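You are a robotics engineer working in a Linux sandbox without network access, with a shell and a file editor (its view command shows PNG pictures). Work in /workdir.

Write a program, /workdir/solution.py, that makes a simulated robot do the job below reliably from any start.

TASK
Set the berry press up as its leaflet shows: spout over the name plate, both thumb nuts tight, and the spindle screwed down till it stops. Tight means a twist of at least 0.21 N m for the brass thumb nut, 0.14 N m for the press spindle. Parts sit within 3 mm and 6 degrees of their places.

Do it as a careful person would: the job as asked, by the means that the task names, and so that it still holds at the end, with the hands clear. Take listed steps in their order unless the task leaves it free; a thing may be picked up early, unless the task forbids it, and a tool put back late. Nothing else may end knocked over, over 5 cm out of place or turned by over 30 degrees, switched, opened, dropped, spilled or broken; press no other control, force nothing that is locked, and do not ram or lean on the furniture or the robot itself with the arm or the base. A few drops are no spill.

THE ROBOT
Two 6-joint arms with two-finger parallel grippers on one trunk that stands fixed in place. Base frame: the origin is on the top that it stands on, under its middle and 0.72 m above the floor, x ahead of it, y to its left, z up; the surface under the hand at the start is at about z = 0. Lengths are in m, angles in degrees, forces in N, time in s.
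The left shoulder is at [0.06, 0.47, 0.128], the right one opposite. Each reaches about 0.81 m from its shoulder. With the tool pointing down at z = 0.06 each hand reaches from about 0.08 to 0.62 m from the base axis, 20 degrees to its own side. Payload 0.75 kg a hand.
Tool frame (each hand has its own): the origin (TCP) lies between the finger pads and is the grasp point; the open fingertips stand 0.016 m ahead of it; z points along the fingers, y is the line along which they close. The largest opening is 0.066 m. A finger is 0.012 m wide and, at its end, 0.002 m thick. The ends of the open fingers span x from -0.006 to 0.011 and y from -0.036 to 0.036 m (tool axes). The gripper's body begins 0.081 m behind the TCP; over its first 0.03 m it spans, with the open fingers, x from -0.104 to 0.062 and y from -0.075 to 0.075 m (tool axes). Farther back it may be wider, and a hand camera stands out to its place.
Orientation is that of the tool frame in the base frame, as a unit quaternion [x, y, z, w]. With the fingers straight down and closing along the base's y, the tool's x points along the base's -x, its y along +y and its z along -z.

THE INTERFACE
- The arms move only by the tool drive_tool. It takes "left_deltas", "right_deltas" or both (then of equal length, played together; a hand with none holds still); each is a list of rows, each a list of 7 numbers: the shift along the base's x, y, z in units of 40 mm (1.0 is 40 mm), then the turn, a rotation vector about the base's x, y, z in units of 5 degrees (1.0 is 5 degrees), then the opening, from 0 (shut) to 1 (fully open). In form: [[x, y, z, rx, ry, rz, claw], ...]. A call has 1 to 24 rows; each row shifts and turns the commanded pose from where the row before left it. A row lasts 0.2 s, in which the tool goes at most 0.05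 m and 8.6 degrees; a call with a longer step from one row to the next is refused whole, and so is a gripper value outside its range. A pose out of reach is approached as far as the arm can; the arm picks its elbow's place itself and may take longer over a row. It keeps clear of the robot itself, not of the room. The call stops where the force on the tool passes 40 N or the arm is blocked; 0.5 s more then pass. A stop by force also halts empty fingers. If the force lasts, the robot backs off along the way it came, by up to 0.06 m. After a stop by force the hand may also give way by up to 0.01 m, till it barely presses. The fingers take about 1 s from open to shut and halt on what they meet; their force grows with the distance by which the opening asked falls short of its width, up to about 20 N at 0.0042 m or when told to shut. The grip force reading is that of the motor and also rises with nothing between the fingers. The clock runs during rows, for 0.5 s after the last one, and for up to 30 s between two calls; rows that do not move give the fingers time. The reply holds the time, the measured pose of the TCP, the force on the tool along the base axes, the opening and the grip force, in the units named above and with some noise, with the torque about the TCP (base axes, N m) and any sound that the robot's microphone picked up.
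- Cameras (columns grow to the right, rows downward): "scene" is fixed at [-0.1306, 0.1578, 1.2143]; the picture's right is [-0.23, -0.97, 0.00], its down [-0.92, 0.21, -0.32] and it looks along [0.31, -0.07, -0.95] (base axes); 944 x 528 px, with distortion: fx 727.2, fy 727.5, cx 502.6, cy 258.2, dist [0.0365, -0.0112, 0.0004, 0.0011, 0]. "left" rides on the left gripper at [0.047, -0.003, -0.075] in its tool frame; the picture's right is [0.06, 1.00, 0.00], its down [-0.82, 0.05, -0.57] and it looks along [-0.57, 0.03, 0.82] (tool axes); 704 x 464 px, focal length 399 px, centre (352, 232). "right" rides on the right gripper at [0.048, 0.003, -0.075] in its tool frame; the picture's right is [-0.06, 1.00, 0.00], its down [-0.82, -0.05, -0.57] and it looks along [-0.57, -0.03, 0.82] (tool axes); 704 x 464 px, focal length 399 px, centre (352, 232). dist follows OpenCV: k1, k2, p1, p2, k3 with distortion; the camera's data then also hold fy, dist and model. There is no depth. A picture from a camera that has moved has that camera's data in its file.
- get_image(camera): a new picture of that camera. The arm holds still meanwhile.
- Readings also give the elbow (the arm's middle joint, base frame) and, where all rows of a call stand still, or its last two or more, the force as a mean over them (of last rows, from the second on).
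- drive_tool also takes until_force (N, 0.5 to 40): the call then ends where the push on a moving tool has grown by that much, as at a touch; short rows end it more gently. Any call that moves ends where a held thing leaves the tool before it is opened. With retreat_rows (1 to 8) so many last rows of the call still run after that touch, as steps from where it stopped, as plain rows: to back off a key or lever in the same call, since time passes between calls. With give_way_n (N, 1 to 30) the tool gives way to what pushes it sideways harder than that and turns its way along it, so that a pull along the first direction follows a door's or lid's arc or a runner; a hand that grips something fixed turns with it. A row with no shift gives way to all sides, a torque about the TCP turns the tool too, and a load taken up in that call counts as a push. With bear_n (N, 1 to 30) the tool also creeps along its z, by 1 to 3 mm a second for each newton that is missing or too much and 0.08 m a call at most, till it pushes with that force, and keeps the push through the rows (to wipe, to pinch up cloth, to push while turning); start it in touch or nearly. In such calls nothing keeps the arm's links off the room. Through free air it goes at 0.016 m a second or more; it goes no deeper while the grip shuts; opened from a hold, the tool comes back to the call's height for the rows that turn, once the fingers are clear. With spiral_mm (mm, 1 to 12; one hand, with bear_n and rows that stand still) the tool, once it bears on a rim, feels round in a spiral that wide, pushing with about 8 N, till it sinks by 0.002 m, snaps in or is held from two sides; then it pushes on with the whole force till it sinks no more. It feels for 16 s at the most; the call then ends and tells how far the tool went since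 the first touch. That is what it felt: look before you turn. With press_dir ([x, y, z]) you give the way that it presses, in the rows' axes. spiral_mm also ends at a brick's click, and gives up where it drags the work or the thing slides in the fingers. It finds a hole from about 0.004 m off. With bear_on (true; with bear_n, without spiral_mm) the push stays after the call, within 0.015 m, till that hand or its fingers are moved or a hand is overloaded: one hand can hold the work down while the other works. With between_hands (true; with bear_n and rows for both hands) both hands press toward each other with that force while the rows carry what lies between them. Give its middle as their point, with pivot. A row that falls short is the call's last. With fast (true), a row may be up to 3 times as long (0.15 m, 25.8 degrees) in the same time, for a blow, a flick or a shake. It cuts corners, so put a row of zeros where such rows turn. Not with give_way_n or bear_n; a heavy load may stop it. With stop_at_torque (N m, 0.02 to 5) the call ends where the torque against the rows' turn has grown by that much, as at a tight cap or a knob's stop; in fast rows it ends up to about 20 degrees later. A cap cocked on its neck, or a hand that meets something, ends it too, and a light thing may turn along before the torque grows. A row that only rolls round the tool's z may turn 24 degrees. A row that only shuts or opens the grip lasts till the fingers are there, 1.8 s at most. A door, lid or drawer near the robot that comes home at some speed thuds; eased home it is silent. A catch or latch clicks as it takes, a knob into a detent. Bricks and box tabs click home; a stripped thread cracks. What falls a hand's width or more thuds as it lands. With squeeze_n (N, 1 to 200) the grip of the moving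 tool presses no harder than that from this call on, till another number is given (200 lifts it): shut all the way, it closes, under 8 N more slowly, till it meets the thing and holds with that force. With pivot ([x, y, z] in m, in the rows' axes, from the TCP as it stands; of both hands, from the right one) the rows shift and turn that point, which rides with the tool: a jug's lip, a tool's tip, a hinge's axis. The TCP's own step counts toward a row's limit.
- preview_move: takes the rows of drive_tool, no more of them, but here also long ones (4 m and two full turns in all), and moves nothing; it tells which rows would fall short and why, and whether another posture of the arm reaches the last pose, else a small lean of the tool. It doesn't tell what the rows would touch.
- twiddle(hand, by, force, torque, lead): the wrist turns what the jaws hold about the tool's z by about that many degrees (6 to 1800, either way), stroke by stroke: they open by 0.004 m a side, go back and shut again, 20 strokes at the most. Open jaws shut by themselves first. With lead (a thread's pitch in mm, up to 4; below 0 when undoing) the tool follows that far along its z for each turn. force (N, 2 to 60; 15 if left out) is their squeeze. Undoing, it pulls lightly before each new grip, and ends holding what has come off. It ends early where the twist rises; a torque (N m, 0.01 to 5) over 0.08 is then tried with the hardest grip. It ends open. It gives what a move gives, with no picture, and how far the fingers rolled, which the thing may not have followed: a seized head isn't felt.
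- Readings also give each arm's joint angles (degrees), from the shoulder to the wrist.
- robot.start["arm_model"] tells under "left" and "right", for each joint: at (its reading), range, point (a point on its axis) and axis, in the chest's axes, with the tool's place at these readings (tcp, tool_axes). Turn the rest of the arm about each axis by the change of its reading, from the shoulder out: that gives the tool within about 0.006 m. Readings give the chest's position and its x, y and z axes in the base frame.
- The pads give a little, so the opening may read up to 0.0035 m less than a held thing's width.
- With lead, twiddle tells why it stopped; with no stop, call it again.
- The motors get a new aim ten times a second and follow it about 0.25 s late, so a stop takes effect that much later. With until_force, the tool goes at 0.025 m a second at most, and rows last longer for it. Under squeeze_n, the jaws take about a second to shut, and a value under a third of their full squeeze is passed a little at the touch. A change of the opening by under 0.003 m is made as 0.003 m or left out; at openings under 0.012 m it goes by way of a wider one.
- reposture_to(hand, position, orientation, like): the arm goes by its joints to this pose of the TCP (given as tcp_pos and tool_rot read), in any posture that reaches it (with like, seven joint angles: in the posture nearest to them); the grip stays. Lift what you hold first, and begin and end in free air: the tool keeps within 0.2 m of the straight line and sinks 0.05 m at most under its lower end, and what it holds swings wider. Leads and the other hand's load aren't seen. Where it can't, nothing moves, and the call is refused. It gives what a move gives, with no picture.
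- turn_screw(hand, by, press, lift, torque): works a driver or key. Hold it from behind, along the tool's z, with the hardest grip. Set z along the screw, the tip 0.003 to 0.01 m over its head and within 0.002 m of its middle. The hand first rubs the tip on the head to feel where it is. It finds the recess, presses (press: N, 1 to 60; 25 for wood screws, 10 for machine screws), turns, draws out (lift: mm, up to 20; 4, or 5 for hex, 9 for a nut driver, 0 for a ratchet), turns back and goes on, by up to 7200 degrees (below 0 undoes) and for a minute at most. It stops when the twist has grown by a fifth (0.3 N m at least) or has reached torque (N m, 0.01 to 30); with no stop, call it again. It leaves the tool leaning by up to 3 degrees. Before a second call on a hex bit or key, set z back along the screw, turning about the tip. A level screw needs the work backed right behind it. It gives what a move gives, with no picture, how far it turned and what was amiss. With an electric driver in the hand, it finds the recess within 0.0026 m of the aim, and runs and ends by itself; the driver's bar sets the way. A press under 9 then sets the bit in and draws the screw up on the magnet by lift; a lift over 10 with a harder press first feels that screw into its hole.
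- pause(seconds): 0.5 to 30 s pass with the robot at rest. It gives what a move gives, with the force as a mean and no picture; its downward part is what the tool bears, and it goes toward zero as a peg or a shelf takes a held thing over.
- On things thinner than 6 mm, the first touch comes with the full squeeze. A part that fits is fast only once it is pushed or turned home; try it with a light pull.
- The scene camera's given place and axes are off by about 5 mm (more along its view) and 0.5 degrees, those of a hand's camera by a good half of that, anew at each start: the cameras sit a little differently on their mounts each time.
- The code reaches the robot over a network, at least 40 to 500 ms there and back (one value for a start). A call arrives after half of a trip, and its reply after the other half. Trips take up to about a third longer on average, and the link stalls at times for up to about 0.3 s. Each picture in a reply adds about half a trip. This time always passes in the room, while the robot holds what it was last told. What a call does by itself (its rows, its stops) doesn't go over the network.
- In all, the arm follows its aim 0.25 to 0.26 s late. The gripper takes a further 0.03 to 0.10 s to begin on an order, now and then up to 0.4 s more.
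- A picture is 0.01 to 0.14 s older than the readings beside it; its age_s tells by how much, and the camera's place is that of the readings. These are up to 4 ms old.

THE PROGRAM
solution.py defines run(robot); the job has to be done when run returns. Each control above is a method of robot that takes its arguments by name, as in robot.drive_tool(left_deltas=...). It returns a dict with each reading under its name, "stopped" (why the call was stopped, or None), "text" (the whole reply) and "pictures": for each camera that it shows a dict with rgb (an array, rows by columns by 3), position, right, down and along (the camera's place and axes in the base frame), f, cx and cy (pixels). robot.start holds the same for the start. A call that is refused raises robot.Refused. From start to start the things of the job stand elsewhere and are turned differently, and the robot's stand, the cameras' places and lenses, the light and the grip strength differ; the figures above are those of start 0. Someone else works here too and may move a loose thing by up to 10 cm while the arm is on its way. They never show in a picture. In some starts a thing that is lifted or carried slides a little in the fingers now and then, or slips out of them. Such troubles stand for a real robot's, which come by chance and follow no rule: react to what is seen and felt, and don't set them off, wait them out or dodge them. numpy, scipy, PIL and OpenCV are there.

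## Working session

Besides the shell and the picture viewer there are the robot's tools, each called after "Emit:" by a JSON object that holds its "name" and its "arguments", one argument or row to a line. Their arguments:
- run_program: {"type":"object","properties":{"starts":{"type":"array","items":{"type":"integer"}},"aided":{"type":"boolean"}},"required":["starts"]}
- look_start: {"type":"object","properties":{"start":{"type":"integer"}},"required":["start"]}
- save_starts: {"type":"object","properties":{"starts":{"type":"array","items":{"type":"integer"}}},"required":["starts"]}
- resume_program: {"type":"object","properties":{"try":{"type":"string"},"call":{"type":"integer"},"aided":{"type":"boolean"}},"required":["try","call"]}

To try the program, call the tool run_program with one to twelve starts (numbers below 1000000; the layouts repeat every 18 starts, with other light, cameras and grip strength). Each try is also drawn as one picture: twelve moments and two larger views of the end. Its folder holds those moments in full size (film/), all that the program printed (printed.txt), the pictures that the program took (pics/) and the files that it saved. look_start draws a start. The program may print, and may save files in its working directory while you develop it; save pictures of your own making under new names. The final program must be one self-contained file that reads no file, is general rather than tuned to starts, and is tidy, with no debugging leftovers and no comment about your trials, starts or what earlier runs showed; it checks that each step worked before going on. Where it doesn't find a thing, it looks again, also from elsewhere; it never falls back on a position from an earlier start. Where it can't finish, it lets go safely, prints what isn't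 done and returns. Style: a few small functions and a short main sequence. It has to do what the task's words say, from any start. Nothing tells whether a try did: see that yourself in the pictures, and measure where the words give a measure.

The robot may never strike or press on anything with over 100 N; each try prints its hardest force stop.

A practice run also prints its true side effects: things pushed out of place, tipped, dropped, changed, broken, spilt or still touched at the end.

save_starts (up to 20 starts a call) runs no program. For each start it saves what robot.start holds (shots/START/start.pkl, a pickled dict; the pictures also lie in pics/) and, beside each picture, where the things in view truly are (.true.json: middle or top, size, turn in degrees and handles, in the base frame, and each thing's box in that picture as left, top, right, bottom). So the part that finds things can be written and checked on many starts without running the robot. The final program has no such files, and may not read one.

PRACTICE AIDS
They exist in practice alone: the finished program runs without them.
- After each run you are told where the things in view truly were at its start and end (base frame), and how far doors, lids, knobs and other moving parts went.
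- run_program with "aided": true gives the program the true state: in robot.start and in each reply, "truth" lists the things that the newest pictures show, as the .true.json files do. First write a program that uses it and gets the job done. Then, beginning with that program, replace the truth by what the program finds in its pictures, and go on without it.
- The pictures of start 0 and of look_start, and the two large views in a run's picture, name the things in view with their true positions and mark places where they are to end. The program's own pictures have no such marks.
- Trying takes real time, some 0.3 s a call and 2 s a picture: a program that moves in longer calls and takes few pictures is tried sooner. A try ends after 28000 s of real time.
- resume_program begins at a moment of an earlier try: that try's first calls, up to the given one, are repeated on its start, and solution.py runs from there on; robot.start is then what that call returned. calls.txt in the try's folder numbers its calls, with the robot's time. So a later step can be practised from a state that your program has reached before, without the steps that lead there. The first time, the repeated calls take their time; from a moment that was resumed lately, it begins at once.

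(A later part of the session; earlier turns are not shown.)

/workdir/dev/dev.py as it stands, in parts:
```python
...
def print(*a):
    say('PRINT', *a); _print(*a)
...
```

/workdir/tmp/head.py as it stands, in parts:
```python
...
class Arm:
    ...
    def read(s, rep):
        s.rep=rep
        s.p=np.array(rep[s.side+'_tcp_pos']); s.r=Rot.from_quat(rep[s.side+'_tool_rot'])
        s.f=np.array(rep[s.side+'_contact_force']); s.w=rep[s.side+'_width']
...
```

View /workdir/tmp/m.png

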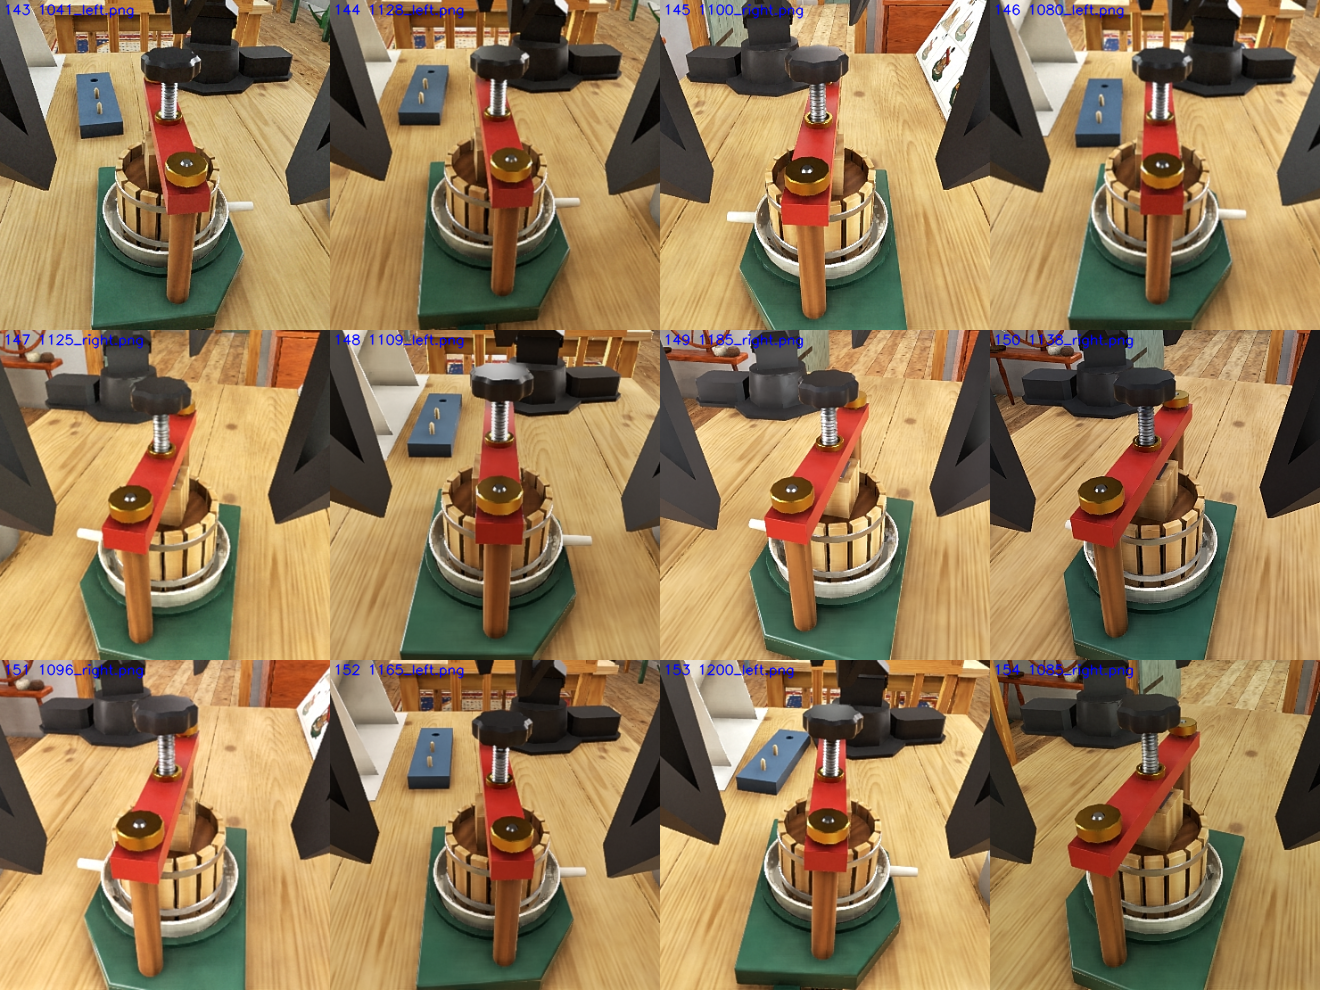

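View /workdir/runs/074_start150/film.png

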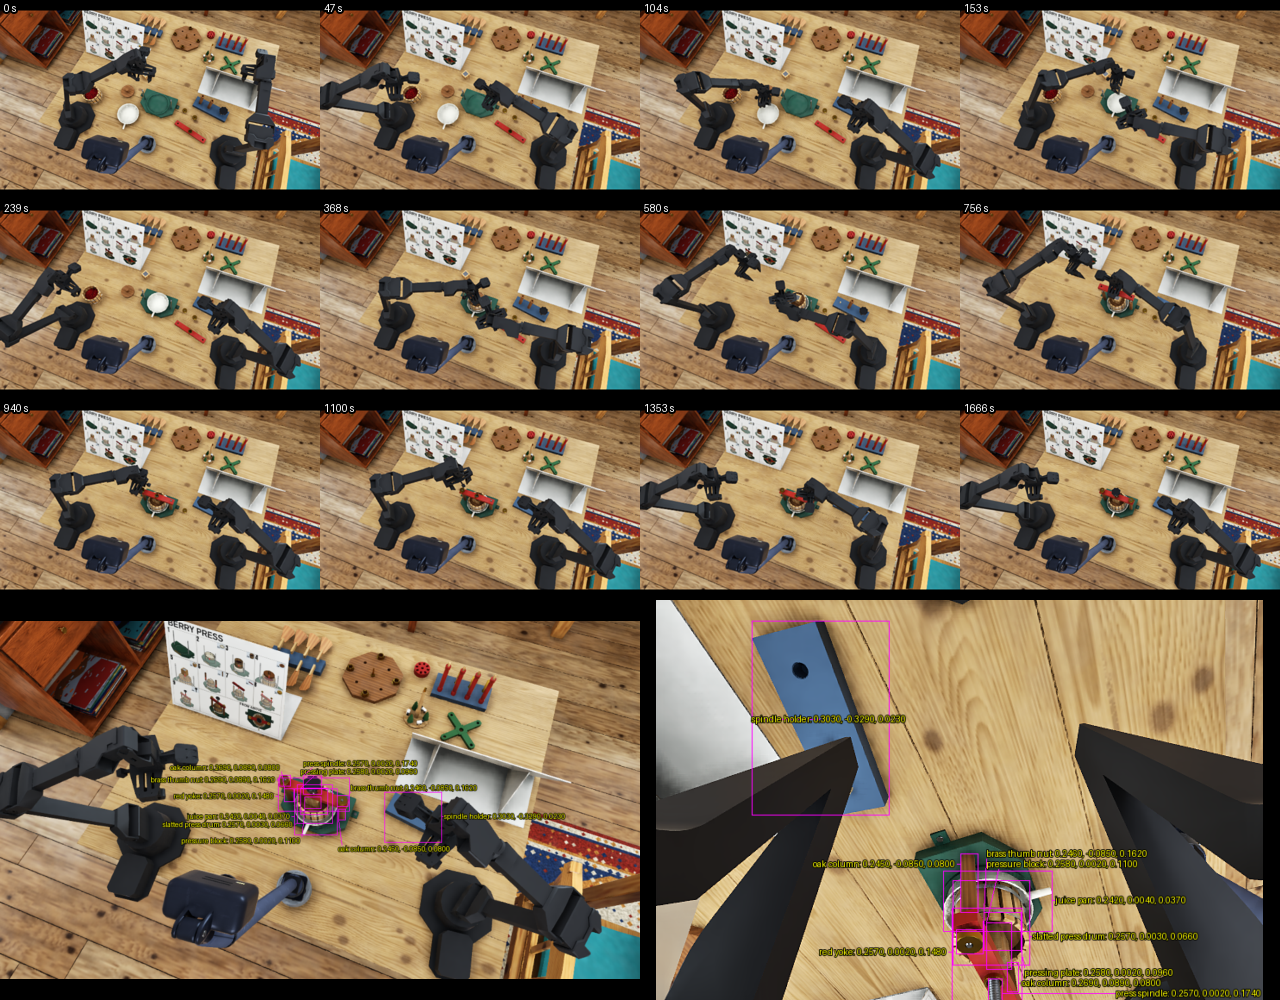

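```bash
cd /workdir && md5sum solution.py final_074.py && wc -l solution.py && python3 -c "import ast;ast.parse(open('solution.py').read());print('parses')" && grep -nE "open\(|imwrite|imread|pickle|truth|np\.load|np\.save" solution.py; grep -nE "^(import|from) " solution.py; tail -50 solution.py
```

```text
fe53b28d8a3e943acf70d7e5b28ba70d  solution.py
fe53b28d8a3e943acf70d7e5b28ba70d  final_074.py
1396 solution.py
parses
7:import contextlib
8:import copy
9:import itertools
10:from dataclasses import dataclass, replace
11:from typing import Callable
13:import cv2
14:import numpy as np
15:from numpy.linalg import inv, norm
16:from scipy.ndimage import gaussian_filter1d
17:from scipy.spatial.transform import Rotation
    guesses = [frame((*seat[:2, 3], z), (0, 0, yaw)) for z in np.arange(last_z, seat[2, 3] + 0.002, 0.002) for yaw in part.yaws]
    for _ in range(4):
        try:
            torque = turn_home(arm, thread, frame((*seat[:2, 3], pose[2, 3]), (0, 0, heading(pose))), last_z)
        except Trouble as trouble:
            print(f"Trying again: {trouble}.")
            torque = 0.0
        let_go(arm, part)
        pose, clear = gauge(bench, arm, part, guesses, FINE)
        travel(arm.other, perch(arm.other))
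        if clear < part.clear:
            raise Trouble(f"the {part.name} has come off its thread")
        if torque and pose[2, 3] < last_z + 0.003:
            print(f"The {part.name} is tight at {torque:.2f} N m.")
            bench.untightened.remove(part)
            return travel(arm, perch(arm))
    raise Trouble(f"the {part.name} does not get tight")


# ---------------------------------------------------------------- the job

def assemble(bench):
    left, right = bench.arms
    pan = fit(bench, left, PAN, bench.seat(0.022))
    drum = fit(bench, left, DRUM, bench.seat(0.0263, over=pan))
    plate = fit(bench, left, PLATE, bench.seat(0.0785, over=drum))
    block = fit(bench, left, BLOCK, bench.seat(0.0895, over=plate))
    for y in (ROD_Y, -ROD_Y):
        fit(bench, right, COLUMN, bench.seat(0.022, y))
    centre_stack(bench, left)
    yoke = fit(bench, right, YOKE, bench.seat(0.1363))
    for arm, y in ((left, ROD_Y), (right, -ROD_Y)):
        fasten(bench, arm, ROD_THREAD, bench.seat(0.16, y), yoke[2, 3] + YOKE.face_z)
    nearer = min(bench.arms, key=lambda arm: norm(bench.base[:3, 3] - arm.shoulder))
    fasten(bench, nearer, YOKE_THREAD, bench.seat(0.1527), block[2, 3] + BLOCK.face_z)


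def run(robot):
    bench = Bench(robot)
    try:
        find_base(bench)
        assemble(bench)
        print("The press is set up.")
    except (Trouble, robot.Refused) as trouble:
        print(f"Stopped: {trouble}.")
        print("Not set:", ", ".join(part.name for parts in bench.loose.values() for part in parts) or "nothing")
        print("Not tight:", ", ".join(part.name for part in bench.untightened) or "nothing")
    for arm in bench.arms:
        with contextlib.suppress(Trouble):
            travel(arm, perch(arm))
```

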